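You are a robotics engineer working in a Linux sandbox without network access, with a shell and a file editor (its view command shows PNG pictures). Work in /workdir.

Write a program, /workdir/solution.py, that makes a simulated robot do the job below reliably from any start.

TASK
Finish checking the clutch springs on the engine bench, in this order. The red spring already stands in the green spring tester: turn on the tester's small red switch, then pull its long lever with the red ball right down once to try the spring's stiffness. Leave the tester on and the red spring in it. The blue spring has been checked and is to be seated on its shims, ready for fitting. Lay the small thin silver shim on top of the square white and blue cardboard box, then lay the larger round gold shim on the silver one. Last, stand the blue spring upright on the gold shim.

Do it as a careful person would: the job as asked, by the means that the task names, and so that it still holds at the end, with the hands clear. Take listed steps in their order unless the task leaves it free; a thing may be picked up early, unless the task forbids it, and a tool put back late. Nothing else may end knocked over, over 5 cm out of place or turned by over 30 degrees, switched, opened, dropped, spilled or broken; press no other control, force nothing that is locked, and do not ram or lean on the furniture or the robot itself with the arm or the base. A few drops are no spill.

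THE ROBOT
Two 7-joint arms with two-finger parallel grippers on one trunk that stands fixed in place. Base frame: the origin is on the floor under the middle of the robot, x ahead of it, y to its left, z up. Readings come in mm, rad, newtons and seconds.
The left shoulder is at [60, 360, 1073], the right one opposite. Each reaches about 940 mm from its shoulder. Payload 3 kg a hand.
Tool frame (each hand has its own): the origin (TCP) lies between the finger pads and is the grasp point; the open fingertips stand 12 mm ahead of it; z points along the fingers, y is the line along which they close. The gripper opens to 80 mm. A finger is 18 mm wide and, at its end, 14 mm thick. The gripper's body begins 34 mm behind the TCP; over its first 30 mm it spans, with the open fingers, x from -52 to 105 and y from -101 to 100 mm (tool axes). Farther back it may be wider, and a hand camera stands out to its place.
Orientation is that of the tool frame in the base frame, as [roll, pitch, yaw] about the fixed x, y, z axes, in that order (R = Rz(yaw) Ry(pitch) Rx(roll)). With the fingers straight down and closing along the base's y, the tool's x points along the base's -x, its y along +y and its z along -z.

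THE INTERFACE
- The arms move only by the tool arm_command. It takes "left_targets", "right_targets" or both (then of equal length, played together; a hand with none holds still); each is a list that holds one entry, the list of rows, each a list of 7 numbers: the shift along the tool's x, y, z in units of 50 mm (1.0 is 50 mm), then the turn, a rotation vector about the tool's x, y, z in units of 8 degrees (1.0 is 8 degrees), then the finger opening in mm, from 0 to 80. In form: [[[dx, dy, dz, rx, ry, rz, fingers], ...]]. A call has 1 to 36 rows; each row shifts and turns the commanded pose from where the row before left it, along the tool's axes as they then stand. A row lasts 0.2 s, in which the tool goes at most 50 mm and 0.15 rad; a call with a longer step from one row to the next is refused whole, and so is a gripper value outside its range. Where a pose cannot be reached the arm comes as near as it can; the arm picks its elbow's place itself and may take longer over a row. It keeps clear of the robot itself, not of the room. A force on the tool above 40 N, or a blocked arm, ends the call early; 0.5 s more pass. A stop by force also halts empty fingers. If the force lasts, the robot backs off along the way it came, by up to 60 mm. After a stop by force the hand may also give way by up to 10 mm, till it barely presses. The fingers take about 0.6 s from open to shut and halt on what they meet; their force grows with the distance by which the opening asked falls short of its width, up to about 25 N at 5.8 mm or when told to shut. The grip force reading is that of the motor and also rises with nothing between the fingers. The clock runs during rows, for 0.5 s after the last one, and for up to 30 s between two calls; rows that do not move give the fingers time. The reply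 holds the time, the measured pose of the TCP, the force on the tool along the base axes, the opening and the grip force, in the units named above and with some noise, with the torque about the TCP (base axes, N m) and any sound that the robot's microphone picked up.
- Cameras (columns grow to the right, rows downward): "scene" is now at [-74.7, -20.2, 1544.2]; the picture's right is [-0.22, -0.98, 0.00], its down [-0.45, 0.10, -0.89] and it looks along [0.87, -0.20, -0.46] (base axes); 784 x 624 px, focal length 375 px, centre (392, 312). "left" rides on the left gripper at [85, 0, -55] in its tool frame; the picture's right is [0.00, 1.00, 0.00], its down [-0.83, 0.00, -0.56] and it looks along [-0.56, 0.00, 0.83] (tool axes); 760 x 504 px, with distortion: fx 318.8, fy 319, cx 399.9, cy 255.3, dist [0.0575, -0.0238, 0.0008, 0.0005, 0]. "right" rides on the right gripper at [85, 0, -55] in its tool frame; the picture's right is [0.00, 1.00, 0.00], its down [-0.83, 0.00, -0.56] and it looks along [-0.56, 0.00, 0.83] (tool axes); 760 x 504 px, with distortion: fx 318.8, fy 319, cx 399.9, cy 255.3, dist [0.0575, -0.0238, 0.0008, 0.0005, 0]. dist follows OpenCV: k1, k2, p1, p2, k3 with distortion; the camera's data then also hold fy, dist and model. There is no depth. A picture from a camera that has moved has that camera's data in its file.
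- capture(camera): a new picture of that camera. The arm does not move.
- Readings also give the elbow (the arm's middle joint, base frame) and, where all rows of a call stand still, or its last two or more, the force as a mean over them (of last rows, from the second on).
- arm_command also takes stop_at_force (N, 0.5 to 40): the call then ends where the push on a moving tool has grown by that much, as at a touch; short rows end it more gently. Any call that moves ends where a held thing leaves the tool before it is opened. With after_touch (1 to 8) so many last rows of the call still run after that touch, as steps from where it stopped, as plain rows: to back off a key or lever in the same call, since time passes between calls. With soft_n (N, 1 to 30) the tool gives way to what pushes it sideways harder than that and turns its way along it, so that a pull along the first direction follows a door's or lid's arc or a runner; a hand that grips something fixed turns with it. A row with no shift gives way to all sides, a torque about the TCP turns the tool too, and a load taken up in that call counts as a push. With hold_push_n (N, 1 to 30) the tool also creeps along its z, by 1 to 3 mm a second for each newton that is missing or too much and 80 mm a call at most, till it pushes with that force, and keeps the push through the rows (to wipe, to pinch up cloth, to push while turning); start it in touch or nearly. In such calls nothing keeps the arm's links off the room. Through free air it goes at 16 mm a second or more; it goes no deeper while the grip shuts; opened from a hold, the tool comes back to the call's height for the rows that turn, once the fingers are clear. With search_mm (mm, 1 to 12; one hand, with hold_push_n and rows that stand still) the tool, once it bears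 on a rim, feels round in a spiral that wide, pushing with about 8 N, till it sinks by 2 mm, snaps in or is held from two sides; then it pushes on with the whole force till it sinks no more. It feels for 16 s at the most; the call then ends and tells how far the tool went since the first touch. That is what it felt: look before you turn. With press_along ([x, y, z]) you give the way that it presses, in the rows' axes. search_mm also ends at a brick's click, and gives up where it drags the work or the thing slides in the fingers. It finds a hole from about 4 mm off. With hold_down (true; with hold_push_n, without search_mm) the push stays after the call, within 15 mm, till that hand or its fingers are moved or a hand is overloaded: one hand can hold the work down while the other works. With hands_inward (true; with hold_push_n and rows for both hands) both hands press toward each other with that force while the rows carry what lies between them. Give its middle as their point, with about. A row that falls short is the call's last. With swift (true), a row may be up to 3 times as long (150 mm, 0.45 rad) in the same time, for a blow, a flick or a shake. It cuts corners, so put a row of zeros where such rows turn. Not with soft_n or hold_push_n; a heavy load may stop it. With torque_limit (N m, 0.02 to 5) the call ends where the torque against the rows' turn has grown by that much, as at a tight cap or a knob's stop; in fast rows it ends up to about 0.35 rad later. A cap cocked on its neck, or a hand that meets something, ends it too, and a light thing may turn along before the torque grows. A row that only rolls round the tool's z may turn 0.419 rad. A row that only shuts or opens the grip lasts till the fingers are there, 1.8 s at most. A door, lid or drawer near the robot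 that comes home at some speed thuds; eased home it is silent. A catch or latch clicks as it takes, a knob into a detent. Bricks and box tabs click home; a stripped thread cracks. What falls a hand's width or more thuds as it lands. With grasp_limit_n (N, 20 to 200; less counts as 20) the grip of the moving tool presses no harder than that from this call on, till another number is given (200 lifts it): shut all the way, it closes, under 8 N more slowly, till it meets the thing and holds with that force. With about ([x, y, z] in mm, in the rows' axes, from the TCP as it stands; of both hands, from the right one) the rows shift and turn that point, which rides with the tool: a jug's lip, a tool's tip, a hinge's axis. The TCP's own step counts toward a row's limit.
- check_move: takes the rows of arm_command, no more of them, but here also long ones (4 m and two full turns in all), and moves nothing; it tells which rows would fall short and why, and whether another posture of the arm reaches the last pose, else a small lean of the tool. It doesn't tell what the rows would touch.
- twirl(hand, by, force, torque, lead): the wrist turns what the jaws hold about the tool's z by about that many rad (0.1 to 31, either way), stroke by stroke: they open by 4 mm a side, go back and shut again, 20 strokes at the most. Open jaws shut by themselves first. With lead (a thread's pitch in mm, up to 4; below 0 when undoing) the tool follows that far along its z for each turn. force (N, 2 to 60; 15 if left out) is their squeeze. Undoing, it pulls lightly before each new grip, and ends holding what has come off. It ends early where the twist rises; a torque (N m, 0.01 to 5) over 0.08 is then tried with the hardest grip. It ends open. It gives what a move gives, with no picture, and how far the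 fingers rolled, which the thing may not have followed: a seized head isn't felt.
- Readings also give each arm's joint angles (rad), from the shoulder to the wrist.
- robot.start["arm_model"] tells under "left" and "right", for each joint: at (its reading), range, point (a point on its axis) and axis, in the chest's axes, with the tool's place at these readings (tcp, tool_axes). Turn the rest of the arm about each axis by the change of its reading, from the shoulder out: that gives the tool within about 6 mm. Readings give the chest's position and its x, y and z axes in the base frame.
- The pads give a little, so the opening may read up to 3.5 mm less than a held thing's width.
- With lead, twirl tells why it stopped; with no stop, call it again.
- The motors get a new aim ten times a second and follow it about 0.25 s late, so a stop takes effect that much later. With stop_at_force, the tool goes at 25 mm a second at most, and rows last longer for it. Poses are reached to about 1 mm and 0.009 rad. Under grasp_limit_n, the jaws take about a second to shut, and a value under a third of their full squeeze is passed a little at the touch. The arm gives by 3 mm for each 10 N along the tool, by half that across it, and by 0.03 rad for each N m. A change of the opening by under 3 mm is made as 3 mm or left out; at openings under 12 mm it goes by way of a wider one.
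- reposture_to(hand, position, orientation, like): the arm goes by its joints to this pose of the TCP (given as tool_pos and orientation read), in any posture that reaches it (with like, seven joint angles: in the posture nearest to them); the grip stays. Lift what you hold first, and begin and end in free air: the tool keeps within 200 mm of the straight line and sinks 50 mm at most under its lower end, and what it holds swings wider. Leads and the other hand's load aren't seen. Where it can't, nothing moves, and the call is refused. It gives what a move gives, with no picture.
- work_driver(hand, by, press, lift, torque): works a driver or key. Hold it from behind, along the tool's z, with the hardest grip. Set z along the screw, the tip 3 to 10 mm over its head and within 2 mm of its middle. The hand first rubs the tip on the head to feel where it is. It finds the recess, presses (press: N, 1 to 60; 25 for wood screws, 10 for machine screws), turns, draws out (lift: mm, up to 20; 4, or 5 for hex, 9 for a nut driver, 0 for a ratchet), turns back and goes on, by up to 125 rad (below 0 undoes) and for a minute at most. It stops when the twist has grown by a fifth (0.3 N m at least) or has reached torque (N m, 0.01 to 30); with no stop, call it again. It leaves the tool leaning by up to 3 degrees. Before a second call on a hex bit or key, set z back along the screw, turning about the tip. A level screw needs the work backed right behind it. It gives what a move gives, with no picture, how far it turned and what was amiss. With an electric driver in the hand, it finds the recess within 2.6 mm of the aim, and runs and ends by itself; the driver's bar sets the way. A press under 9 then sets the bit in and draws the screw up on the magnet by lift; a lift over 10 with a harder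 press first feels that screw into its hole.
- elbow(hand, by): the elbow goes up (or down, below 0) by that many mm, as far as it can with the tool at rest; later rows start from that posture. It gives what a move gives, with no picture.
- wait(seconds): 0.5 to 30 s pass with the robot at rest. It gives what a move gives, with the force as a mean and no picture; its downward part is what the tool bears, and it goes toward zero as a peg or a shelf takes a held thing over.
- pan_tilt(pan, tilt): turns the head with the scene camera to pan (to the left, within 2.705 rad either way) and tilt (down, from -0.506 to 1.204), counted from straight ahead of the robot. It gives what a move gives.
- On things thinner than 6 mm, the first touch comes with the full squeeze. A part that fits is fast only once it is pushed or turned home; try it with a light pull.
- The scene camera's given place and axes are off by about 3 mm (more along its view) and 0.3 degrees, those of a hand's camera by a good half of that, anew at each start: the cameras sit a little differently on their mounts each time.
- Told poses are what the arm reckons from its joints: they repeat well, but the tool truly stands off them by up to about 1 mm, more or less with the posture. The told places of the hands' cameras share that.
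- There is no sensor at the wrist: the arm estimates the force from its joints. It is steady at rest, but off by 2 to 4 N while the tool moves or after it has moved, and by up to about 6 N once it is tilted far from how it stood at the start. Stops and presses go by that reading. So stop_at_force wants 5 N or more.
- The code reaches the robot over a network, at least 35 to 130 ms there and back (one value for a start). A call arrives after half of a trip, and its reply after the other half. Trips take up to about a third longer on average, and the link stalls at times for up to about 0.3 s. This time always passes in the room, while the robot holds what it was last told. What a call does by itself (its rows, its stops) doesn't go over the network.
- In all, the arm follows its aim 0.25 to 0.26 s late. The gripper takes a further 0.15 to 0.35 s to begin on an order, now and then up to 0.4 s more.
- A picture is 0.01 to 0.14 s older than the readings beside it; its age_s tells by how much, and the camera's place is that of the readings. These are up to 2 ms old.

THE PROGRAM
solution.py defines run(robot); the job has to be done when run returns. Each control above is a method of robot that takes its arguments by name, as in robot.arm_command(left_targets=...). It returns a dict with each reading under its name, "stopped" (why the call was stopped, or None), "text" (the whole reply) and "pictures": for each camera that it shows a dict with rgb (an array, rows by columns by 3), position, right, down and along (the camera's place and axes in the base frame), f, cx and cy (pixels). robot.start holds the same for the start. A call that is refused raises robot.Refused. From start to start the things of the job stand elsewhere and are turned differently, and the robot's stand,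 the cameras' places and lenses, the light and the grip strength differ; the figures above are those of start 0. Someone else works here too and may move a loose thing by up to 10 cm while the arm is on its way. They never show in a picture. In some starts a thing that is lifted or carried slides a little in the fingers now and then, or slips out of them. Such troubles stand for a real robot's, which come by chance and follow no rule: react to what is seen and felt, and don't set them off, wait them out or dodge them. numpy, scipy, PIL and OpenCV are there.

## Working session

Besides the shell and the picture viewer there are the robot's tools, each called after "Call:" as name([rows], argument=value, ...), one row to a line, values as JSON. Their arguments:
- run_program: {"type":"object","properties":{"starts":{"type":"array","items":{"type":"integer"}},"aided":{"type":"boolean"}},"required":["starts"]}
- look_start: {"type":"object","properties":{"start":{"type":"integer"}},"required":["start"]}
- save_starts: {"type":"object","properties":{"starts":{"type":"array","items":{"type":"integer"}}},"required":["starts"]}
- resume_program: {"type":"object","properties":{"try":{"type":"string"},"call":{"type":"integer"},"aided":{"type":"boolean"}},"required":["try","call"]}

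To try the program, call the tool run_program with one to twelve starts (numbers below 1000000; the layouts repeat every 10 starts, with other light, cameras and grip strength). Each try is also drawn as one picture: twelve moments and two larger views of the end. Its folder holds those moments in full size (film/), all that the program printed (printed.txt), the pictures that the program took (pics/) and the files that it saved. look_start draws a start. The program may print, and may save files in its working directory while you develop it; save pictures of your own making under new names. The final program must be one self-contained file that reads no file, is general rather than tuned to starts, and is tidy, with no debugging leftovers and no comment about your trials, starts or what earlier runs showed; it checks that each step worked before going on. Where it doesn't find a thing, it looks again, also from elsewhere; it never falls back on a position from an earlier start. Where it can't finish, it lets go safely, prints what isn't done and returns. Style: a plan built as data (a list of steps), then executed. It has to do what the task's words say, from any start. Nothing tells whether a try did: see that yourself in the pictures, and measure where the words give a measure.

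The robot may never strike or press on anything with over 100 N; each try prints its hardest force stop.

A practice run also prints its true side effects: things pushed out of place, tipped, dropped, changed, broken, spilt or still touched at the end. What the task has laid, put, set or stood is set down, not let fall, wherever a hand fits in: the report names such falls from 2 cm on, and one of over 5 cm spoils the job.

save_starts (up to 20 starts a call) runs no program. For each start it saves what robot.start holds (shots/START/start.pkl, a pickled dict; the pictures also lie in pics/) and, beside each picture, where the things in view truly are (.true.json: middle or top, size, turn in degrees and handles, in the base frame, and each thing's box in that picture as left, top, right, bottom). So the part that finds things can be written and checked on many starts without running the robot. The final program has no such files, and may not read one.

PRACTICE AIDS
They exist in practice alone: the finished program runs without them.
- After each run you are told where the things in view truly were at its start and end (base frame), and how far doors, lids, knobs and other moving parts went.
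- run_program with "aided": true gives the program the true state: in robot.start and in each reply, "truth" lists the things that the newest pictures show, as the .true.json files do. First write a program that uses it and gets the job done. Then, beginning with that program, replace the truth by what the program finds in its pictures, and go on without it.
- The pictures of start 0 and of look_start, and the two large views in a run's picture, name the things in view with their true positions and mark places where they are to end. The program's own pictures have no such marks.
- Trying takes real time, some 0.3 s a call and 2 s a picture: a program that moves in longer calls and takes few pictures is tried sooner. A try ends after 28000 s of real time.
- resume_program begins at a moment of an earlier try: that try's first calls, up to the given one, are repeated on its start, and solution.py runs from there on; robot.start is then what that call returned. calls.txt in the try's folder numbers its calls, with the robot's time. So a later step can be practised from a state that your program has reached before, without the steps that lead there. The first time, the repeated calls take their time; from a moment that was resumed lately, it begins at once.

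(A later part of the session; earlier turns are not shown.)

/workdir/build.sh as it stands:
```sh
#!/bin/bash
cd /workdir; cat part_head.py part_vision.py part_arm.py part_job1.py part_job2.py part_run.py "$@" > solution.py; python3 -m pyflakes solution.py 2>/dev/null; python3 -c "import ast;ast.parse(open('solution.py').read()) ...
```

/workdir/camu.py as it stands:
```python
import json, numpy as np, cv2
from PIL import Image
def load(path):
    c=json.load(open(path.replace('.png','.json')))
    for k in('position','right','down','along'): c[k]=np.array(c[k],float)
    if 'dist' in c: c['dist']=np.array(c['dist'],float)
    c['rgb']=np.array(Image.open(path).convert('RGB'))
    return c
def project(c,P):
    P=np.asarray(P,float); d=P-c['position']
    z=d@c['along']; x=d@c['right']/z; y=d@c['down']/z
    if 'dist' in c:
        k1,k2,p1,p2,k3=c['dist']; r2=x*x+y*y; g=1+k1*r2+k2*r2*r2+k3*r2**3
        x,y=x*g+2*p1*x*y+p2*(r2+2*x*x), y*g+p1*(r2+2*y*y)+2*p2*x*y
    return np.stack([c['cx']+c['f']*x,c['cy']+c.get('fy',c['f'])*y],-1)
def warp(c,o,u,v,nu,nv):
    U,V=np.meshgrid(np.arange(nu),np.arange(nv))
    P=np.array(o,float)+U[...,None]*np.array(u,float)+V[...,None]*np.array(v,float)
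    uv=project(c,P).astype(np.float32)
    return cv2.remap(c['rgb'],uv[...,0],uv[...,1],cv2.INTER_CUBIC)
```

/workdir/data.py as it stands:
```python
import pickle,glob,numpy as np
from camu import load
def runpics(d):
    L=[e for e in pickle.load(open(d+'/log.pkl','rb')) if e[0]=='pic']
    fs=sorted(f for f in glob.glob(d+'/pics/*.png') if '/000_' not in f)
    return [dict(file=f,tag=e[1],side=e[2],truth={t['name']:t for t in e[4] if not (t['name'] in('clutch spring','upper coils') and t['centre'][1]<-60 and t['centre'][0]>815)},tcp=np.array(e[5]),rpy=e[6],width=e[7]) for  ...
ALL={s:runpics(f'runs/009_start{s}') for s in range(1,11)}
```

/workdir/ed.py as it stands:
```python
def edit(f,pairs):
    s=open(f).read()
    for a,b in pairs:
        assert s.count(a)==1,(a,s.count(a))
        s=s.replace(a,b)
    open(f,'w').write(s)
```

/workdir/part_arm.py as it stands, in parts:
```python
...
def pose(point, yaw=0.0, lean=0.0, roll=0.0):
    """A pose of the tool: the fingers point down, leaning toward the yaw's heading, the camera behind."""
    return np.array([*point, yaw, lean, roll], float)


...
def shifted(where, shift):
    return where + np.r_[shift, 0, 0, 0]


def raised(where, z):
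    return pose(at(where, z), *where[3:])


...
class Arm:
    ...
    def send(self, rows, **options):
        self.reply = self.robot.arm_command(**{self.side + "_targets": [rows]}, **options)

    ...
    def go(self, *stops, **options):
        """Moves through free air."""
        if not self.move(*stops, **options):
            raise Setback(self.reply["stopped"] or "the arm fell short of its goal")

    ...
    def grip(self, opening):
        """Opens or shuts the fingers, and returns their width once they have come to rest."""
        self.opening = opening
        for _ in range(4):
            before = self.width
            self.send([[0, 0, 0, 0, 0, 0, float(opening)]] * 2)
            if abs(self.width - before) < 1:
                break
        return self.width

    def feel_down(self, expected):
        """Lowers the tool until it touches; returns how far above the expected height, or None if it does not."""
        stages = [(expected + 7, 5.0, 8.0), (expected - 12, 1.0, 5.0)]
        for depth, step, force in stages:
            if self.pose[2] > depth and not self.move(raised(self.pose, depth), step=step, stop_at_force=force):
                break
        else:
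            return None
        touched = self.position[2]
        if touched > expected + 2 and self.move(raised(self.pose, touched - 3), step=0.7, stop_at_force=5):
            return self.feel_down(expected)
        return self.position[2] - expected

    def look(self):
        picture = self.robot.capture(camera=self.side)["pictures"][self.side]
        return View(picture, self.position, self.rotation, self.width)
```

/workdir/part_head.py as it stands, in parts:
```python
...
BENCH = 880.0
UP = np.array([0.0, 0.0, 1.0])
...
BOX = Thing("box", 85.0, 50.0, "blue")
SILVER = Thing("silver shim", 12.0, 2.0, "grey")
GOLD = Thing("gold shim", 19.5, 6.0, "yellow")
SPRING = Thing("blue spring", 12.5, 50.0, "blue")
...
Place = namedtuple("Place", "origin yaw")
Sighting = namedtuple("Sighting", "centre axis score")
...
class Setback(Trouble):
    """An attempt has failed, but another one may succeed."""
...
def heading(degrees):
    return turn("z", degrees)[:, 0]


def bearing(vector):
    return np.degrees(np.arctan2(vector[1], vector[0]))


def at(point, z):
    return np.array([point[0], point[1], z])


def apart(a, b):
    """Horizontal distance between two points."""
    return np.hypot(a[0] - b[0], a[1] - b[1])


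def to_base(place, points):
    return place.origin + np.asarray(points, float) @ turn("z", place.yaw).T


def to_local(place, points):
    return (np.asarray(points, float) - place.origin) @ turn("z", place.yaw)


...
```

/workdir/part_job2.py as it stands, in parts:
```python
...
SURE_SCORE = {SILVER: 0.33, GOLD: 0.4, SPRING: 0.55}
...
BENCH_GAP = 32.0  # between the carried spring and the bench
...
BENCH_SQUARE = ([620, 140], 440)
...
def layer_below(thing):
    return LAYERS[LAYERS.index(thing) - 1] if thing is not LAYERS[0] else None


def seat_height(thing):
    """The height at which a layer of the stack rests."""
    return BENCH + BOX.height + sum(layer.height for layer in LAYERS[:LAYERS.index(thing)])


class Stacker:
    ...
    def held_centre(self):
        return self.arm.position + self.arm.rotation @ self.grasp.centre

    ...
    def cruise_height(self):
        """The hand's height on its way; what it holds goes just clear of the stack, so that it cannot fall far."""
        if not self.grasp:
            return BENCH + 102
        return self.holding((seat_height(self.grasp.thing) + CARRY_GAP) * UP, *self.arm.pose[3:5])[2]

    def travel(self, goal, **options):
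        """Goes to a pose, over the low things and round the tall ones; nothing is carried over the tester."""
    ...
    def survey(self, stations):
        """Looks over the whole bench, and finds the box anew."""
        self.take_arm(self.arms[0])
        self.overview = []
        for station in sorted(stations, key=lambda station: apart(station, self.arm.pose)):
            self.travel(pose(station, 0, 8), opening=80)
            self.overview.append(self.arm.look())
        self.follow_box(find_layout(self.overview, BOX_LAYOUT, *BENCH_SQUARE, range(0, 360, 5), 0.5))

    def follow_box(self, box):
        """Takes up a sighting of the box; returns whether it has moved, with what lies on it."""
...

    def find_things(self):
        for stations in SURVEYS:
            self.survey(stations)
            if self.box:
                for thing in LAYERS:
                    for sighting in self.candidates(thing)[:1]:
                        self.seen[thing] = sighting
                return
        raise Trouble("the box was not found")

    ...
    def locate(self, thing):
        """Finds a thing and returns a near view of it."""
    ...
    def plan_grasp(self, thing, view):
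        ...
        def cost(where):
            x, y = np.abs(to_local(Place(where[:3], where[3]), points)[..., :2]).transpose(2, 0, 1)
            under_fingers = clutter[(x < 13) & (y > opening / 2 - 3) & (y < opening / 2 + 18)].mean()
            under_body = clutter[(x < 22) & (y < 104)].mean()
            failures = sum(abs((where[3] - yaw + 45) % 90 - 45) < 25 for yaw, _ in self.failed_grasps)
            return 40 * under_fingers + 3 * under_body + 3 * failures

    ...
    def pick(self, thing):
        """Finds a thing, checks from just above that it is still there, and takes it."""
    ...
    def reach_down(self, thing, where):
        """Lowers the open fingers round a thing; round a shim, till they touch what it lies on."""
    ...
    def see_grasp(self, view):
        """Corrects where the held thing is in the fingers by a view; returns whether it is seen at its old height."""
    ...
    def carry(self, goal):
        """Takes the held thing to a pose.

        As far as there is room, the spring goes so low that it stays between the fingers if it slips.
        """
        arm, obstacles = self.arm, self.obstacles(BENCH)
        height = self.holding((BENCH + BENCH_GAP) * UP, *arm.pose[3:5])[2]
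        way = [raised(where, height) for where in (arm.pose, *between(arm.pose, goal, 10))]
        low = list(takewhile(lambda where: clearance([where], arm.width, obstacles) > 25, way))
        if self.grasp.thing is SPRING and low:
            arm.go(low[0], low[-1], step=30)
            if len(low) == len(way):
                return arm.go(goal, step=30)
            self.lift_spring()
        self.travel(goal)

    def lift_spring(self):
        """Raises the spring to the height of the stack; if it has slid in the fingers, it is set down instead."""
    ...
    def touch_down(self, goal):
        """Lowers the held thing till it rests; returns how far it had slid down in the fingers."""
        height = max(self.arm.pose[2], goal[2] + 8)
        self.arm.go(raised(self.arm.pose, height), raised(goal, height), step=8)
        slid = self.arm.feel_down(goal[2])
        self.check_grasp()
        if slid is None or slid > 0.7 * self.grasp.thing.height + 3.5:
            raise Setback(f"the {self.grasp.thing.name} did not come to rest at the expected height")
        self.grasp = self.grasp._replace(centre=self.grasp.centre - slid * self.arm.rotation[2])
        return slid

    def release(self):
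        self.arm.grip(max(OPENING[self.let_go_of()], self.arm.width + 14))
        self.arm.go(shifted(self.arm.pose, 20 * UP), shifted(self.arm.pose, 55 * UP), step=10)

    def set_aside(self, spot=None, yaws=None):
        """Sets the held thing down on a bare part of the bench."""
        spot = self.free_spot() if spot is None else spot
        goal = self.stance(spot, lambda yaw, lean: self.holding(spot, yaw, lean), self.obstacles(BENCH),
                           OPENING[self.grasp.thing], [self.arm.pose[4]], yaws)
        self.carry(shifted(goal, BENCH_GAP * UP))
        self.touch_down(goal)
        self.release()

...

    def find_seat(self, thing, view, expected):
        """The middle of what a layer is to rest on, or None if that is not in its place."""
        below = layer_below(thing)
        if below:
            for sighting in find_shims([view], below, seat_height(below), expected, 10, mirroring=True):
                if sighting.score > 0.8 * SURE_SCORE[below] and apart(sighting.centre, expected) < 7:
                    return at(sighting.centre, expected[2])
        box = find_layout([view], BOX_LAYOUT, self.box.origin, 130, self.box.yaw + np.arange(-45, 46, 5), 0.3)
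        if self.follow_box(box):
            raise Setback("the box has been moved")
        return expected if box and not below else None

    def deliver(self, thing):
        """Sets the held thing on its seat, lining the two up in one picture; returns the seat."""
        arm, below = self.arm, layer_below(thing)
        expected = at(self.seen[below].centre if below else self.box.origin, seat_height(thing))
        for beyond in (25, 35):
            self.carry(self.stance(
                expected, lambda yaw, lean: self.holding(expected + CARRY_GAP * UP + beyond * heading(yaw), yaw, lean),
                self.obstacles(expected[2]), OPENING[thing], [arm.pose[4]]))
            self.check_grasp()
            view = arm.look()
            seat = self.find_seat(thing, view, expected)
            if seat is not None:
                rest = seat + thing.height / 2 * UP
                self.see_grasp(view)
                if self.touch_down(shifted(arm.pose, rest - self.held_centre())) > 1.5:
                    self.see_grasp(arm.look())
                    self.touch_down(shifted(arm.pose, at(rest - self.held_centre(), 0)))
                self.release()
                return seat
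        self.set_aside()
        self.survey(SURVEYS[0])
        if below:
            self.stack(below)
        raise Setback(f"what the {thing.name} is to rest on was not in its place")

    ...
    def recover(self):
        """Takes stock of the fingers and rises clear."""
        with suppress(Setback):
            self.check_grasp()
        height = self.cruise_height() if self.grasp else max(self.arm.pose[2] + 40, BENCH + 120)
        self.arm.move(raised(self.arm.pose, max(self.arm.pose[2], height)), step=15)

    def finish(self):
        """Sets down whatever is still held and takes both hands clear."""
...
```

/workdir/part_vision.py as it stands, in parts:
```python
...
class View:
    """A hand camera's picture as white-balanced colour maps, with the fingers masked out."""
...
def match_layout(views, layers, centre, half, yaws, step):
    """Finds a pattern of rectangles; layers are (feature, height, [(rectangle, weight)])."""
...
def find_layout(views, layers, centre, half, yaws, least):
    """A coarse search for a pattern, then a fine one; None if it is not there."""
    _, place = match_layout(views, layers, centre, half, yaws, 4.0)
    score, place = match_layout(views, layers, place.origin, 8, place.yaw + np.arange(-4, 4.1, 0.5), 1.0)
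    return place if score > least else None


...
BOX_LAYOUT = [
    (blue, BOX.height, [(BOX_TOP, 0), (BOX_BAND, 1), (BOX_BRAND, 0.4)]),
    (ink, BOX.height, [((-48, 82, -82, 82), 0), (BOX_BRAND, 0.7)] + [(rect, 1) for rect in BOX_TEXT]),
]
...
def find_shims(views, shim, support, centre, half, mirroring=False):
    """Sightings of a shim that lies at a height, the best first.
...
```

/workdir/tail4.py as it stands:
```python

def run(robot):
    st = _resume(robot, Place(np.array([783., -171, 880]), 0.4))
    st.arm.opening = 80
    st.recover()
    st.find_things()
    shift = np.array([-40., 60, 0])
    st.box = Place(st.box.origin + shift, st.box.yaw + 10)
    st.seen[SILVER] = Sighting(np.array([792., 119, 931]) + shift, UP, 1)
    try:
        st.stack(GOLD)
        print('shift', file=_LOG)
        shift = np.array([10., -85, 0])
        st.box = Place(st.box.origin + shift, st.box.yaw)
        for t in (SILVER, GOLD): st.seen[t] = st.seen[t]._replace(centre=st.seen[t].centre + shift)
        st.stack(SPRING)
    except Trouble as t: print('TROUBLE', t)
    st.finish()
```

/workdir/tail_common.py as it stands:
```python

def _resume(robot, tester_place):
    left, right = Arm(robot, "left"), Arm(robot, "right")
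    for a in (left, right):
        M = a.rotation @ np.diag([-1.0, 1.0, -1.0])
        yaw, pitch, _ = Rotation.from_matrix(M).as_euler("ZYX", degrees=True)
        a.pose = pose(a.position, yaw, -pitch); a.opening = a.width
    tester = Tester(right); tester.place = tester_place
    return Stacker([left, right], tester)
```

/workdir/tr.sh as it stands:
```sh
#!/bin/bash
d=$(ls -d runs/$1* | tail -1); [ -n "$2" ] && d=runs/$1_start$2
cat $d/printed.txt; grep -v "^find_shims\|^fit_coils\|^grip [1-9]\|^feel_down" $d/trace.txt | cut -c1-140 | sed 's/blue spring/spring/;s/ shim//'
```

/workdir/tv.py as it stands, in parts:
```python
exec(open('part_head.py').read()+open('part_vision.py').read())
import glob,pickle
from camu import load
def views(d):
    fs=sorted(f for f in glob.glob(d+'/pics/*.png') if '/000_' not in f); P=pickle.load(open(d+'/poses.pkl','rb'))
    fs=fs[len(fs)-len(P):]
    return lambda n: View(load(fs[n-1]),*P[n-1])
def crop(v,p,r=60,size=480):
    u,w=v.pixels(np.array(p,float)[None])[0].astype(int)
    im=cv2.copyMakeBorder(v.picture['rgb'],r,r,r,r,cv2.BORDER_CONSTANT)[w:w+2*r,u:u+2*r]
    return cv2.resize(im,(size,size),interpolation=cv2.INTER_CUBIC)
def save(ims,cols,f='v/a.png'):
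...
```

Call:
resume_program(try="015_start32", call=74)

```text
start 32: the program ran to its end; ended at 291 s after 98 calls; force stops 0; side effects: none; picture: runs/027_start32/film.png
truly, at the start (base frame, mm): spring tester switch middle [768.0, -170.0, 902.0], turned to 0.0 degrees (shut 0.0, open 90.0); spring tester lever middle [872.0, -165.0, 1183.0], turned to -0.0 degrees (shut 0.0, open 80.0); 2.00 mm valve shim middle [642.0, 123.0, 881.0], turned 145.0 degrees; clutch kit box middle [786.0, 119.0, 905.0], turned -158.0 degrees; ride height shim middle [680.0, 421.0, 883.0], turned 107.0 degrees; clutch spring middle [530.0, -69.0, 892.0], turned -10.0 degrees
truly, at the end (base frame, mm): spring tester switch middle [768.0, -170.0, 902.0], turned to 90.0 degrees (shut 0.0, open 90.0); spring tester lever middle [872.0, -165.0, 1183.0], turned to -0.0 degrees (shut 0.0, open 80.0); clutch kit box middle [786.0, 119.0, 905.0], turned -158.0 degrees; ride height shim middle [792.0, 118.0, 935.0], turned -27.0 degrees; clutch spring middle [650.0, 16.0, 892.0], turned -31.0 degrees; cylinder head middle [633.0, -470.0, 925.0], turned 98.0 degrees; job card pad middle [600.0, 560.0, 884.0], turned -94.0 degrees
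truly, parts that move: spring tester switch turns from 0 (shut) to 90 (open) degrees: 0 at the start, 0 to 90 on the way, 90 at the end; spring tester lever turns from 0 (shut) to 80 (open) degrees: -0 at the start, -0 to 73.1 on the way, -0 at the end; upper coils slides from 0 (shut) to 14 (open) mm: -0 at the start, -0 to 14 on the way, -0 at the end; spring tester ram slides from 0 (shut) to 55 (open) mm: -0 at the start, -0 to 50.2 on the way, -0 at the end; keys drawer slides from 0 (shut) to 377 (open) mm: 0 at the start, 0 to 0 on the way, 0 at the end; spanners drawer slides from 0 (shut) to 377 (open) mm: 0 at the start, 0 to 0 on the way, 0 at the end; 2.55 drawer slides from 0 (shut) to 115 (open) mm: -0 at the start, -0 to -0 on the way, -0 at the end; 2.25 drawer slides from 0 (shut) to 115 (open) mm: -0 at the start, -0 to -0 on the way, -0 at the end
Trying again: stopped in row 2 (left hand): the held thing left the tool; the commanded pose is now the measured one
Trying again: the box has been moved
Trying again: stopped in row 19 (left hand): the held thing left the tool; the commanded pose is now the measured one
Trying again: the box has been moved
Trying again: a place is out of reach
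Trying again: a place is out of reach
Trying again: a place is out of reach
Trying again: a place is out of reach
Trying again: a place is out of reach
Trying again: a place is out of reach
Trying again: a place is out of reach
Trying again: a place is out of reach
Trying again: a place is out of reach
Trying again: a place is out of reach
Trying again: a place is out of reach
Trying again: a place is out of reach
Trying again: a place is out of reach
Trying again: a place is out of reach
Trying again: a place is out of reach
Trying again: a place is out of reach
Trying again: a place is out of reach
Trying again: a place is out of reach
Trying again: a place is out of reach
TROUBLE the blue spring could not be put in its place
```

```bash
cd /workdir && ./tr.sh 027 | head -70
```

```text
Trying again: stopped in row 2 (left hand): the held thing left the tool; the commanded pose is now the measured one
Trying again: the box has been moved
Trying again: stopped in row 19 (left hand): the held thing left the tool; the commanded pose is now the measured one
Trying again: the box has been moved
Trying again: a place is out of reach
Trying again: a place is out of reach
Trying again: a place is out of reach
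Trying again: a place is out of reach
Trying again: a place is out of reach
Trying again: a place is out of reach
Trying again: a place is out of reach
Trying again: a place is out of reach
Trying again: a place is out of reach
Trying again: a place is out of reach
Trying again: a place is out of reach
Trying again: a place is out of reach
Trying again: a place is out of reach
Trying again: a place is out of reach
Trying again: a place is out of reach
Trying again: a place is out of reach
Trying again: a place is out of reach
Trying again: a place is out of reach
Trying again: a place is out of reach
TROUBLE the blue spring could not be put in its place
find_layout  -> P([791. 119. 880.] 202.0)
find_things  -> None
recognise gold view4 [682. 422. 883.] 20 -> S([681. 422. 883.] up 0.78)
plan_grasp gold view4 -> [[681.  422.  892.    5.7   0.    0. ],56.00]
recognise gold view5 [681. 422. 883.] 10 -> S([681. 422. 883.] up 0.80)
grip 0 -> 37.90
STOP [680.9 422.3 908.6] stopped in row 2 (left hand): the held thing left the tool; the commanded pose is now the measured one
recognise gold view6 [681.4 422.4 899.6] 20 -> S([680.9 420.4 883. ] up 0.83)
plan_grasp gold view6 -> [[680.9 420.4 892.    5.6   0.    0. ],56.00]
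recognise gold view7 [680.9 420.4 883. ] 10 -> S([680.9 420.4 883. ] up 0.78)
grip 0 -> 38.20
find_layout  -> P([791. 118. 880.] 203.0)
find_seat raised Setback('the box has been moved')
STOP [778.3  96.8 958.7] stopped in row 19 (left hand): the held thing left the tool; the commanded pose is now the measured one
recognise gold view9 [778.4  96.9 949.7] 20 -> S([778.4  97.9 935. ] up 0.78)
plan_grasp gold view9 -> [[779.2  97.6 945.9 -20.   15.    0. ],56.00]
recognise gold view10 [778.4  97.9 935. ] 10 -> S([778.9  97.9 935. ] up 0.77)
grip 0 -> 38.40
find_seat gold view11 [792.  117.8 932. ] -> [793.  117.3 932. ]
see_grasp view11 -> False
touch_down [794.2 117.2 946.1 -18.3  15.    0. ] -> 1.16
recognise gold view12 [793.  117.3 932. ] 10 -> S([793.5 118.3 935. ] up 0.84)
inspect gold [793.  117.3 932. ] -> None
shift
recognise spring view13 [531.1 -68.2 905. ] 20 -> S([530.9 -69.1 905. ] up 0.79)
plan_grasp spring view13 -> [[530.9 -69.1 903.  -12.3  22.    0. ],54.00]
recognise spring view14 [530.9 -69.1 905. ] 10 -> S([532.1 -68.5 905. ] up 0.83)
grip 0 -> 24.50
see_grasp view15 -> True
find_layout  -> P([ 862. -103.  880.] 209.5)
find_seat raised Setback('the box has been moved')
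free_spot  -> [649.2  16.  880. ]
touch_down [651.4  13.5 902.3 -30.3  22.    0. ] -> -0.01
```

```bash
cd /workdir && cat > t_a.py <<'E'
from tv import *
from data import ALL
np.set_printoptions(precision=0, suppress=True, linewidth=200)
def sc(v,c,y):
    s0,p=match_layout([v],BOX_LAYOUT,c,130,y+np.arange(-45,46,5),4.0)
    s,p=match_layout([v],BOX_LAYOUT,p.origin,8,p.yaw+np.arange(-4,4.1,0.5),1.0); return s0,s,p
V=views('runs/027_start32')
print(sc(V(8),np.array([751,179,880.]),212)); print(sc(V(16),np.array([801,33,880.]),203))
save([cv2.resize(V(n).picture['rgb'],None,fx=.6,fy=.6) for n in (8,16)],2)
for s in range(1,11):
    P=ALL[s]; b=[p['truth']['clutch kit box'] for p in P if 'clutch kit box' in p['truth']][0]; out=[]
    vs=[View(load(p['file']),p['tcp'],Rotation.from_euler('xyz',p['rpy']).as_matrix(),p['width']) for p in P if p['tag']=='survey']
    box=find_layout(vs,BOX_LAYOUT,b['centre'],20,[b['yaw']+k*90 for k in range(4)],0.3)
    for p in P:
        if p['tag'].startswith('over'):
            v=View(load(p['file']),p['tcp'],Rotation.from_euler('xyz',p['rpy']).as_matrix(),p['width'])
            s0,s1,pl=sc(v,box.origin,box.yaw); out.append('%.2f/%d'%(s1,apart(pl.origin,box.origin)))
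    print(s,out)
E
python3 t_a.py
```

```text
(np.float32(0.4292218), np.float32(0.4230242), Place(origin=array([791., 118., 880.]), yaw=np.float64(203.0)))
(np.float32(0.36573714), np.float32(0.37345067), Place(origin=array([ 862., -103.,  880.]), yaw=np.float64(209.5)))
1 ['0.58/3', '0.54/2', '0.57/1']
2 ['0.48/2', '0.71/3', '0.45/2', '0.53/2']
3 ['0.55/1', '0.60/1', '0.57/1']
4 ['0.50/2', '0.43/2', '0.50/1']
5 ['0.55/2', '0.57/2']
6 ['0.60/1', '0.63/1', '0.63/2']
7 ['0.55/5', '0.67/5', '0.46/5']
8 ['0.51/2', '0.56/2', '0.55/2']
9 ['0.59/2', '0.52/3', '0.56/2']
10 ['0.51/2', '0.43/2', '0.60/2']
```

View /workdir/v/a.png

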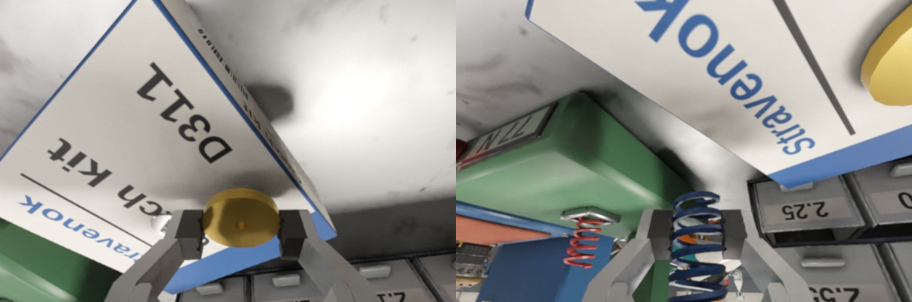

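```bash
cd /workdir && python3 - <<'E'
from ed import edit
s=open('part_job2.py').read()
a=s.index('        self.follow_box(find_layout(self.overview'); b=s.index('    def find_things(')
s=s[:a]+'''        box = find_layout(self.overview, BOX_LAYOUT, *BENCH_SQUARE, range(0, 360, 5), 0.5)
        if box and self.box and apart(box.origin, self.box.origin) > 15:
            for thing, sighting in self.seen.items():
                if sighting.centre[2] > BENCH + BOX.height:
                    self.seen[thing] = sighting._replace(centre=to_base(box, to_local(self.box, sighting.centre)))
        self.box = box or self.box

'''+s[b:]
a=s.index('    def find_seat('); b=s.index('    def deliver(')
s=s[:a]+'''    def find_seat(self, thing, view, expected):
        """The middle of what a layer is to rest on, or None if that is not in its place."""
        below = layer_below(thing)
        if not below:
            box = find_layout([view], BOX_LAYOUT, expected, 40, self.box.yaw + np.arange(-15, 16, 5), 0.3)
            return expected if box and apart(box.origin, expected) < 15 else None
        for sighting in find_shims([view], below, seat_height(below), expected, 10, mirroring=True):
            if sighting.score > 0.8 * SURE_SCORE[below] and apart(sighting.centre, expected) < 7:
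                return at(sighting.centre, expected[2])
        return None

    def set_on(self, seat, view):
        """Sets the held thing on a seat that is in the view with it; returns whether it came to rest there."""
        arm, rest = self.arm, seat + self.grasp.thing.height / 2 * UP
        self.see_grasp(view)
        slid = self.touch_down(shifted(arm.pose, rest - self.held_centre()))
        if slid is not None and slid > 1.5:
            self.see_grasp(arm.look())
            slid = self.touch_down(shifted(arm.pose, at(rest - self.held_centre(), 0)))
        if slid is not None:
            self.release()
        return slid is not None

'''+s[b:]
a=s.index('            if seat is not None:\n                rest'); b=s.index('        self.set_aside()\n        self.survey')
s=s[:a]+'''            if seat is not None and self.set_on(seat, view):
                return seat
'''+s[b:]
open('part_job2.py','w').write(s)
edit('part_job2.py',[
('"""Looks over the whole bench, and finds the box anew."""','"""Looks over the whole bench and finds the box anew; what lies on the box goes with it if it has moved."""'),
('''"""Sets the held thing on its seat, lining the two up in one picture; returns the seat."""''','''"""Brings the held thing to its seat and returns the seat; if that is not there, the layer below is done anew."""'''),
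('''        """Takes the held thing to a pose.
''','''        """Takes the held thing to above a pose.
'''),
('''                return arm.go(goal, step=30)
            self.lift_spring()
        self.travel(goal)
''','''                return
            self.lift_spring()
        self.travel(raised(goal, self.cruise_height()))
'''),
('''        """Lowers the held thing till it rests; returns how far it had slid down in the fingers."""''','''        """Lowers the held thing till it rests; returns how far it had slid down, or None if the height is not right."""'''),
('''            raise Setback(f"the {self.grasp.thing.name} did not come to rest at the expected height")
''','''            return None
'''),
('self.carry(shifted(goal, BENCH_GAP * UP))','self.carry(goal)'),
])
E
./build.sh dbg.py tail_common.py tail4.py
```

```text
(no output)
```

Call:
resume_program(try="015_start32", call=74)

```text
start 32: the program ran to its end; ended at 451 s after 192 calls; force stops 0; side effects: none; picture: runs/028_start32/film.png
truly, at the start (base frame, mm): spring tester switch middle [768.0, -170.0, 902.0], turned to 0.0 degrees (shut 0.0, open 90.0); spring tester lever middle [872.0, -165.0, 1183.0], turned to -0.0 degrees (shut 0.0, open 80.0); 2.00 mm valve shim middle [642.0, 123.0, 881.0], turned 145.0 degrees; clutch kit box middle [786.0, 119.0, 905.0], turned -158.0 degrees; ride height shim middle [680.0, 421.0, 883.0], turned 107.0 degrees; clutch spring middle [530.0, -69.0, 892.0], turned -10.0 degrees
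truly, at the end (base frame, mm): spring tester switch middle [768.0, -170.0, 902.0], turned to 90.0 degrees (shut 0.0, open 90.0); spring tester lever middle [872.0, -165.0, 1183.0], turned to -0.0 degrees (shut 0.0, open 80.0); clutch kit box middle [786.0, 119.0, 905.0], turned -158.0 degrees; ride height shim middle [791.0, 120.0, 935.0], turned 44.0 degrees; clutch spring middle [791.0, 120.0, 950.0], turned -108.0 degrees; cylinder head middle [633.0, -470.0, 925.0], turned 98.0 degrees; job card pad middle [600.0, 560.0, 884.0], turned -94.0 degrees
truly, parts that move: spring tester switch turns from 0 (shut) to 90 (open) degrees: 0 at the start, 0 to 90 on the way, 90 at the end; spring tester lever turns from 0 (shut) to 80 (open) degrees: -0 at the start, -0 to -0 on the way, -0 at the end; 2.55 drawer slides from 0 (shut) to 115 (open) mm: -0 at the start, -0 to -0 on the way, -0 at the end; 2.85 drawer slides from 0 (shut) to 115 (open) mm: -0 at the start, -0 to -0 on the way, -0 at the end; upper coils slides from 0 (shut) to 14 (open) mm: -0 at the start, -0 to -0 on the way, -0 at the end; spring tester ram slides from 0 (shut) to 55 (open) mm: -0 at the start, -0 to -0 on the way, -0 at the end; 2.50 drawer slides from 0 (shut) to 115 (open) mm: 0 at the start, 0 to 0 on the way, 0 at the end; 2.80 drawer slides from 0 (shut) to 115 (open) mm: 0 at the start, 0 to 0 on the way, 0 at the end
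Trying again: what the gold shim is to rest on was not in its place
Trying again: what the blue spring is to rest on was not in its place
Trying again: the spring has slid in the fingers
Trying again: the fingers did not close squarely on the blue spring
Trying again: the fingers did not close squarely on the blue spring
```

```bash
cd /workdir && sed -i 's/^cat $d\/printed.txt; //' tr.sh; ./tr.sh 028 | grep -v "^recognise\|^grip\|^plan" | head -70
```

```text
find_layout  -> P([791. 119. 880.] 202.0)
find_things  -> None
find_seat gold view6 [752. 179. 932.] -> None
find_seat gold view7 [752. 179. 932.] -> None
free_spot  -> [631.2 358.  880. ]
touch_down [631.7 358.  892.   -0.2   0.    0. ] -> 0.70
find_layout  -> P([791. 119. 880.] 202.0)
find_layout  -> P([794. 118. 880.] 204.0)
find_seat silver view13 [791. 119. 930.] -> [791. 119. 930.]
see_grasp view13 -> False
touch_down [790.7 119.4 944.1 -18.2  15.    0. ] -> 0.16
inspect silver [791. 119. 930.] -> None
find_seat gold view17 [790.5 120.  932. ] -> [791.5 120.  932. ]
see_grasp view17 -> False
touch_down [792.4 120.  946.7 -18.2  15.    0. ] -> -0.63
inspect gold [791.5 120.  932. ] -> None
shift
see_grasp view21 -> True
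find_seat spring view22 [801.5  36.  938. ] -> None
find_seat spring view23 [801.5  36.  938. ] -> None
free_spot  -> [619.2 -90.  880. ]
touch_down [621.1 -93.1 902.5 -38.8  22.    0. ] -> 0.21
find_layout  -> P([791. 119. 880.] 202.0)
find_seat gold view29 [790.5 120.  932. ] -> [791. 120. 932.]
see_grasp view29 -> False
touch_down [791.8 120.  943.9 -18.2  15.    0. ] -> 1.01
inspect gold [791. 120. 932.] -> None
see_grasp view33 -> False
touch_down [694.5 -13.8 923.5 -31.   15.    0. ] -> -4.30
see_grasp view40 -> True
find_seat spring view41 [792. 121. 938.] -> [792.  120.5 938. ]
see_grasp view41 -> True
touch_down [791.6 119.9 960.7 -18.1  15.    0. ] -> -0.22
inspect spring [792.  120.5 938. ] -> None
```

```bash
cd /workdir && ./tr.sh 028 | tail -24 | head -20; grep -B4 "see_grasp view33" runs/028_start32/trace.txt | cut -c1-100; cat > t_a.py <<'E'
from tv import *
V=views('runs/028_start32')
save([cv2.resize(V(n).picture['rgb'][:,130:670],None,fx=.55,fy=.55) for n in (33,35,36,37,39)],5)
E
python3 t_a.py
```

```text
recognise spring view31 [619.2 -89.5 905. ] 20 -> S([620.5 -90.9 905. ] up 0.79)
plan_grasp spring view31 -> [[620.5 -90.9 903.  -38.8  15.    0. ],54.00]
recognise spring view32 [620.5 -90.9 905. ] 10 -> S([620.8 -91.6 905. ] up 0.76)
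grip 0 -> 24.50
see_grasp view33 -> False
touch_down [694.5 -13.8 923.5 -31.   15.    0. ] -> -4.30
recognise spring view34 [695.7 -14.1 905. ] 20 -> S([694.6 -13.5 905. ] up 0.76)
plan_grasp spring view34 -> [[694.6 -13.5 903.   -0.5  15.    0. ],54.00]
recognise spring view35 [694.6 -13.5 905. ] 10 -> S([694.6 -12.6 905. ] up 0.75)
grip 0 -> 33.50
recognise spring view36 [694.6 -12.6 905. ] 20 -> S([694.3 -12.4 905. ] up 0.76)
plan_grasp spring view36 -> [[694.3 -12.4 903.   29.6  15.    0. ],54.00]
recognise spring view37 [694.3 -12.4 905. ] 10 -> S([694.5 -10.8 905. ] up 0.65)
grip 0 -> 33.00
recognise spring view38 [694.3 -12.4 905. ] 20 -> S([694.4 -12.9 905. ] up 0.75)
plan_grasp spring view38 -> [[694.4 -12.9 903.   59.6  15.    0. ],54.00]
recognise spring view39 [694.4 -12.9 905. ] 10 -> S([695.3  -8.5 905. ] up 0.64)
grip 0 -> 24.50
see_grasp view40 -> True
find_seat spring view41 [792. 121. 938.] -> [792.  120.5 938. ]
fit_coils  -> S([697.6 -15.3 976.8] up 0.48)
fit_coils  -> S([695.3 -13.5 966.8] up 0.61)
fit_coils  -> S([698.5 -15.8 956.8] up 0.66)
fit_coils  -> S([697.1 -14.7 946.8] up 0.51)
see_grasp view33 -> False
```

View /workdir/v/a.png

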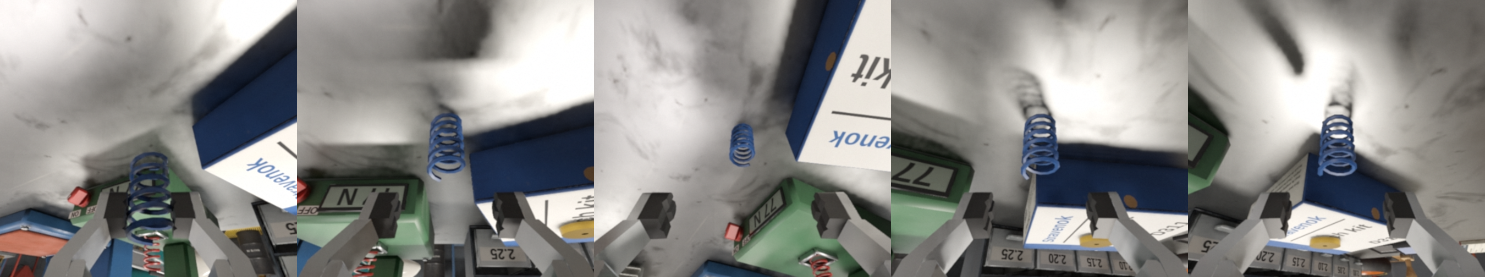

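```bash
cd /workdir && cat > tail5.py <<'E'

def run(robot):
    st = _resume(robot, Place(np.array([783., -171, 880]), 0.4))
    st.arm.opening = 80
    st.box = Place(np.array([791., 119, 880]), 202)
    st.seen[SILVER] = Sighting(np.array([792., 120, 931]), UP, 1); st.seen[GOLD] = Sighting(np.array([792.5, 119.5, 935]), UP, 1)
    st.seen[SPRING] = Sighting(np.array([531., -69, 905]), UP, 1)
    arm = st.arm
    st.pick(SPRING); st.set_aside(np.array([694.5, -13, 880]))
    def show(tag):
        r = robot.capture(camera='left')
        print(tag, 'cmd', arm.pose, 'pos', arm.position, 'F', arm.force, 'w', arm.width, 'g', arm.reply['left_grip_force'], np.array(arm.reply['left_joint angles']) * 57.3, [(t['centre'], t.get('tilt')) for t in r['truth'] if t['name'] in ('clutch spring',) and t['centre'][0] < 800], arm.reply['stopped'])
    view = st.locate(SPRING); c = st.seen[SPRING].centre
    for yaw in (0, 30):
        where = pose(at(c, 903), yaw, 15)
        st.travel(raised(where, 955), opening=54); show('hover')
        arm.go(raised(where, 950), step=8)
        st.reach_down(SPRING, where); show('down')
        arm.grip(0); show('shut')
        arm.grip(54); arm.go(raised(where, 955), step=10)
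E
./build.sh dbg.py tail_common.py tail5.py
```

```text
(no output)
```

Call:
resume_program(try="015_start32", call=102, aided=true)

```text
start 32: the program ran to its end; ended at 240 s after 40 calls; force stops 0; side effects: none; picture: runs/029_start32/film.png
truly, at the start (base frame, mm): spring tester switch middle [768.0, -170.0, 902.0], turned to 0.0 degrees (shut 0.0, open 90.0); spring tester lever middle [872.0, -165.0, 1183.0], turned to -0.0 degrees (shut 0.0, open 80.0); 2.00 mm valve shim middle [642.0, 123.0, 881.0], turned 145.0 degrees; clutch kit box middle [786.0, 119.0, 905.0], turned -158.0 degrees; ride height shim middle [680.0, 421.0, 883.0], turned 107.0 degrees; clutch spring middle [530.0, -69.0, 892.0], turned -10.0 degrees
truly, at the end (base frame, mm): spring tester switch middle [768.0, -170.0, 902.0], turned to 90.0 degrees (shut 0.0, open 90.0); spring tester lever middle [872.0, -165.0, 1183.0], turned to -0.0 degrees (shut 0.0, open 80.0); clutch kit box middle [786.0, 119.0, 905.0], turned -158.0 degrees; ride height shim middle [791.0, 119.0, 935.0], turned 81.0 degrees; clutch spring middle [691.0, -19.0, 892.0], turned 26.0 degrees; upper coils middle [691.0, -19.0, 917.0], slid to -0.0 (shut 0.0, open 14.0); spring tester ram middle [880.0, -120.0, 1069.0], slid to -0.0 (shut 0.0, open 55.0); keys drawer middle [687.0, -285.0, 724.0], slid to 0.0 (shut 0.0, open 377.0); 2.55 drawer middle [1042.0, 84.0, 981.0], slid to -0.0 (shut 0.0, open 115.0); 2.25 drawer middle [1042.0, 84.0, 908.0], slid to -0.0 (shut 0.0, open 115.0); 2.85 drawer middle [1042.0, 84.0, 1054.0], slid to -0.0 (shut 0.0, open 115.0); valves drawer middle [687.0, 285.0, 724.0], slid to 0.0 (shut 0.0, open 377.0); 3.15 drawer middle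 [1042.0, 84.0, 1127.0], slid to 0.0 (shut 0.0, open 115.0); 2.50 drawer middle [1042.0, 182.0, 981.0], slid to 0.0 (shut 0.0, open 115.0); 2.20 drawer middle [1042.0, 182.0, 908.0], slid to 0.0 (shut 0.0, open 115.0); 2.80 drawer middle [1042.0, 182.0, 1054.0], slid to 0.0 (shut 0.0, open 115.0)
truly, parts that move: spring tester switch turns from 0 (shut) to 90 (open) degrees: 0 at the start, 0 to 90 on the way, 90 at the end; spring tester lever turns from 0 (shut) to 80 (open) degrees: -0 at the start, -0 to -0 on the way, -0 at the end; 2.55 drawer slides from 0 (shut) to 115 (open) mm: -0 at the start, -0 to -0 on the way, -0 at the end; 2.85 drawer slides from 0 (shut) to 115 (open) mm: -0 at the start, -0 to -0 on the way, -0 at the end; upper coils slides from 0 (shut) to 14 (open) mm: -0 at the start, -0 to 0.2 on the way, -0 at the end; spring tester ram slides from 0 (shut) to 55 (open) mm: -0 at the start, -0 to -0 on the way, -0 at the end; 2.50 drawer slides from 0 (shut) to 115 (open) mm: 0 at the start, 0 to 0 on the way, 0 at the end; 2.80 drawer slides from 0 (shut) to 115 (open) mm: 0 at the start, 0 to 0 on the way, 0 at the end
hover cmd [701.5 -14.2 955.    0.   15.    0. ] pos [701.5 -14.7 954.7] F [0.3 1.4 2.4] w 54.0 g 0.1 [ 25.7  35.1   7.1  89.2 -17.   44.3  41.9] [([701.0, -14.0, 892.0], 0)] None
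down cmd [701.5 -14.2 903.    0.   15.    0. ] pos [701.2 -14.4 903.2] F [-1.2  2.6  3.4] w 54.0 g 0.1 [ 26.2  39.3   6.   90.2 -18.2  39.1  43.3] [([701.0, -14.0, 892.0], 0)] None
shut cmd [701.5 -14.2 903.    0.   15.    0. ] pos [701.2 -14.4 903.4] F [-1.   2.2  2.7] w 24.5 g 44.8 [ 26.2  39.2   6.   90.2 -18.2  39.2  43.3] [([696.0, -14.0, 893.0], 1)] None
hover cmd [701.5 -14.2 955.   30.   15.    0. ] pos [701.5 -14.  954.9] F [-0.9  0.9 -0.9] w 53.5 g 0.1 [ 32.9  37.5  -0.2  83.3 -16.3  53.1  71.9] [([696.0, -14.0, 892.0], 0)] None
down cmd [701.5 -14.2 903.   30.   15.    0. ] pos [701.7 -13.9 903.1] F [-1.   0.1  0.2] w 53.5 g 0.1 [ 33.3  41.7  -0.9  84.  -17.1  48.7  73.3] [([696.0, -14.0, 892.0], 0)] None
shut cmd [701.5 -14.2 903.   30.   15.    0. ] pos [701.8 -13.9 903. ] F [-1.   0.1  0.3] w 24.8 g 44.9 [ 33.3  41.7  -0.9  84.  -17.1  48.6  73.3] [([691.0, -19.0, 892.0], 0)] None
```

```bash
cd /workdir && cat runs/029*/printed.txt | cut -c1-300
```

```text
hover cmd [701.5 -14.2 955.    0.   15.    0. ] pos [701.5 -14.7 954.7] F [0.3 1.4 2.4] w 54.0 g 0.1 [ 25.7  35.1   7.1  89.2 -17.   44.3  41.9] [([701.0, -14.0, 892.0], 0)] None
down cmd [701.5 -14.2 903.    0.   15.    0. ] pos [701.2 -14.4 903.2] F [-1.2  2.6  3.4] w 54.0 g 0.1 [ 26.2  39.3   6.   90.2 -18.2  39.1  43.3] [([701.0, -14.0, 892.0], 0)] None
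shut cmd [701.5 -14.2 903.    0.   15.    0. ] pos [701.2 -14.4 903.4] F [-1.   2.2  2.7] w 24.5 g 44.8 [ 26.2  39.2   6.   90.2 -18.2  39.2  43.3] [([696.0, -14.0, 893.0], 1)] None
hover cmd [701.5 -14.2 955.   30.   15.    0. ] pos [701.5 -14.  954.9] F [-0.9  0.9 -0.9] w 53.5 g 0.1 [ 32.9  37.5  -0.2  83.3 -16.3  53.1  71.9] [([696.0, -14.0, 892.0], 0)] None
down cmd [701.5 -14.2 903.   30.   15.    0. ] pos [701.7 -13.9 903.1] F [-1.   0.1  0.2] w 53.5 g 0.1 [ 33.3  41.7  -0.9  84.  -17.1  48.7  73.3] [([696.0, -14.0, 892.0], 0)] None
shut cmd [701.5 -14.2 903.   30.   15.    0. ] pos [701.8 -13.9 903. ] F [-1.   0.1  0.3] w 24.8 g 44.9 [ 33.3  41.7  -0.9  84.  -17.1  48.6  73.3] [([691.0, -19.0, 892.0], 0)] None
```

```bash
cd /workdir && python3 - <<'E'
from ed import edit
edit('part_arm.py',[('''        """Opens or shuts the fingers, and returns their width once they have come to rest."""
        self.opening = opening
        for _ in range(4):
            before = self.width
            self.send([[0, 0, 0, 0, 0, 0, float(opening)]] * 2)
            if abs(self.width - before) < 1:
                break
        return self.width
''','''        self.opening = opening
        self.send([[0, 0, 0, 0, 0, 0, float(opening)]] * 2)
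        return self.width
''')])
edit('part_job2.py',[('failures = sum(abs((where[3] - yaw + 45) % 90 - 45) < 25 for yaw, _ in self.failed_grasps)','failures = sum(np.cos(np.radians(2 * (where[3] - yaw))) ** 2 for yaw, _ in self.failed_grasps)')])
E
cat > tail6.py <<'E'

def run(robot):
    st = _resume(robot, Place(np.array([783., -171, 880]), 0.4))
    st.arm.opening = 80
    st.recover()
    st.find_things()
    st.seen[SILVER] = Sighting(np.array([792., 120, 931]), UP, 1); st.seen[GOLD] = Sighting(np.array([792.5, 119.5, 935]), UP, 1)
    arm = st.arm; u = heading(202)
    def tr(tag):
        r = robot.capture(camera='left')
        print(tag, [(t['name'][-5:], t['centre'], t.get('yaw')) for t in r['truth'] if t['name'] in ('clutch spring', 'upper coils', 'clutch kit box') and t['centre'][0] < 800], file=_LOG)
    for theta in (0, 35, 65):
      try:
        st.locate(SPRING); c, ax, _ = st.seen[SPRING]
        yaw = (bearing(ax) + 120) % 180 - 120
        if theta == 0:
            where = pose(at(c, 903), (yaw + 90 + 120) % 180 - 120); goal_yaw = 22; off = 0; op = 66
        else:
            where = pose(at(c, 903) - 17 * heading(yaw), yaw); goal_yaw = 22 - (90 - theta); off = 17; op = 40
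        st.travel(raised(where, 950), opening=op); arm.go(where, step=10); w = arm.grip(0)
        d = 25 * np.sin(np.radians(theta)) + 12.5 * np.cos(np.radians(theta)) + 3
        P = np.array([707., 87, 0]) + d * u - off * heading(goal_yaw)
        z = 904 if theta != 35 else 916
        arm.go(raised(where, 915), pose(at(P + 60 * u, 915), goal_yaw), pose(at(P, 915), goal_yaw), pose(at(P, z), goal_yaw), step=20)
        arm.grip(w + 8); arm.go(pose(at(P, 990), goal_yaw), step=10)
        tr('PLACED %d' % theta)
        st.seen[SPRING] = Sighting(at(P + 20 * u + [5, 20, 0], 950), UP, 0)
        for _ in range(5):
            try:
                st.pick(SPRING); st.set_aside(); break
            except Setback as e:
                print('SETBACK', e, file=_LOG); st.recover()
        tr('FREED')
      except Trouble as e:
        print('TROUBLE', e, file=_LOG); arm.grip(60); st.recover()
    st.finish()
E
./build.sh dbg.py tail_common.py tail6.py
```

```text
(no output)
```

Call:
resume_program(try="015_start32", call=116, aided=true)

```text
start 32: the program ran to its end; ended at 350 s after 75 calls; force stops 0; side effects: clutch spring tipped; picture: runs/030_start32/film.png
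truly, at the start (base frame, mm): spring tester switch middle [768.0, -170.0, 902.0], turned to 0.0 degrees (shut 0.0, open 90.0); spring tester lever middle [872.0, -165.0, 1183.0], turned to -0.0 degrees (shut 0.0, open 80.0); 2.00 mm valve shim middle [642.0, 123.0, 881.0], turned 145.0 degrees; clutch kit box middle [786.0, 119.0, 905.0], turned -158.0 degrees; ride height shim middle [680.0, 421.0, 883.0], turned 107.0 degrees; clutch spring middle [530.0, -69.0, 892.0], turned -10.0 degrees
truly, at the end (base frame, mm): spring tester switch middle [768.0, -170.0, 902.0], turned to 90.0 degrees (shut 0.0, open 90.0); spring tester lever middle [872.0, -165.0, 1183.0], turned to -0.0 degrees (shut 0.0, open 80.0); clutch kit box middle [786.0, 119.0, 905.0], turned -158.0 degrees; ride height shim middle [791.0, 119.0, 935.0], turned 81.0 degrees; clutch spring middle [664.0, 75.0, 892.0], turned 177.0 degrees; cylinder head middle [633.0, -470.0, 925.0], turned 98.0 degrees; job card pad middle [600.0, 560.0, 884.0], turned -94.0 degrees
truly, parts that move: spring tester switch turns from 0 (shut) to 90 (open) degrees: 0 at the start, 0 to 90 on the way, 90 at the end; spring tester lever turns from 0 (shut) to 80 (open) degrees: -0 at the start, -0 to -0 on the way, -0 at the end; upper coils slides from 0 (shut) to 14 (open) mm: -0 at the start, -0 to 5.3 on the way, -0 at the end; spring tester ram slides from 0 (shut) to 55 (open) mm: -0 at the start, -0 to -0 on the way, -0 at the end; valves drawer slides from 0 (shut) to 377 (open) mm: 0 at the start, 0 to 0 on the way, 0 at the end; keys drawer slides from 0 (shut) to 377 (open) mm: 0 at the start, 0 to 0 on the way, 0 at the end; spanners drawer slides from 0 (shut) to 377 (open) mm: 0 at the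 start, 0 to 0 on the way, 0 at the end; buckets drawer slides from 0 (shut) to 377 (open) mm: 0 at the start, 0 to 0 on the way, 0 at the end
```

```bash
cd /workdir && ./tr.sh 030 | head -70
```

```text
find_layout  -> P([791. 120. 880.] 202.5)
find_things  -> None
recognise spring view4 [578.9  -7.8 892.5] 20 -> S([574.8  -7.2 892.5] -13 0.77)
grip 0 -> 44.00
PLACED 0 [('t box', [786.0, 119.0, 905.0], -158.0), ('pring', [688.0, 94.0, 892.0], 112.0), ('coils', [697.0, 71.0, 892.0], None)]
recognise spring view5 [679.1  93.7 950. ] 20 -> S([693.   82.9 892.5] -68 0.69)
plan_grasp spring view5 -> [[693.   82.9 903.   22.5   0.    0. ],74.00]
recognise spring view6 [693.   82.9 892.5] 10 -> None
SETBACK the spring is no longer where it was
recognise spring view7 [693.   82.9 892.5] 20 -> S([693.4  81.4 892.5] -68 0.69)
plan_grasp spring view7 -> [[693.4  81.4 903.   22.5   0.    0. ],74.00]
recognise spring view8 [693.4  81.4 892.5] 10 -> None
grip 0 -> 43.80
free_spot  -> [617.2 280.  880. ]
touch_down [617.4 280.  903.   -8.2   0.    0. ] -> 2.60
FREED [('t box', [786.0, 119.0, 905.0], -158.0), ('pring', [619.0, 293.0, 892.0], 82.0), ('coils', [615.0, 268.0, 892.0], None)]
recognise spring view9 [616.9 280.1 892.5] 20 -> S([619.1 280.7 892.5] 80 0.74)
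grip 0 -> 24.20
PLACED 35 [('t box', [786.0, 119.0, 905.0], -158.0), ('pring', [612.0, 123.0, 892.0], 146.0), ('coils', [633.0, 109.0, 892.0], None)]
recognise spring view10 [653.6  98.4 950. ] 20 -> S([623.  115.8 892.5] 147 0.76)
recognise spring view11 [623.  115.8 892.5] 20 -> S([623.8 117.  892.5] 146 0.75)
plan_grasp spring view11 -> [[623.8 117.  903.  -34.4   0.    0. ],42.00]
recognise spring view12 [623.8 117.  892.5] 10 -> S([623.3 116.6 892.5] 146 0.75)
grip 0 -> 24.50
free_spot  -> [617.2 280.  880. ]
touch_down [617.2 280.  902.6  -8.2   0.    0. ] -> -0.10
FREED [('t box', [786.0, 119.0, 905.0], -158.0), ('pring', [604.0, 282.0, 892.0], 172.0), ('coils', [629.0, 278.0, 892.0], None)]
recognise spring view13 [617.7 279.6 892.5] 20 -> S([618.4 280.7 892.5] -10 0.69)
grip 0 -> 24.20
TROUBLE the arm fell short of its goal
```

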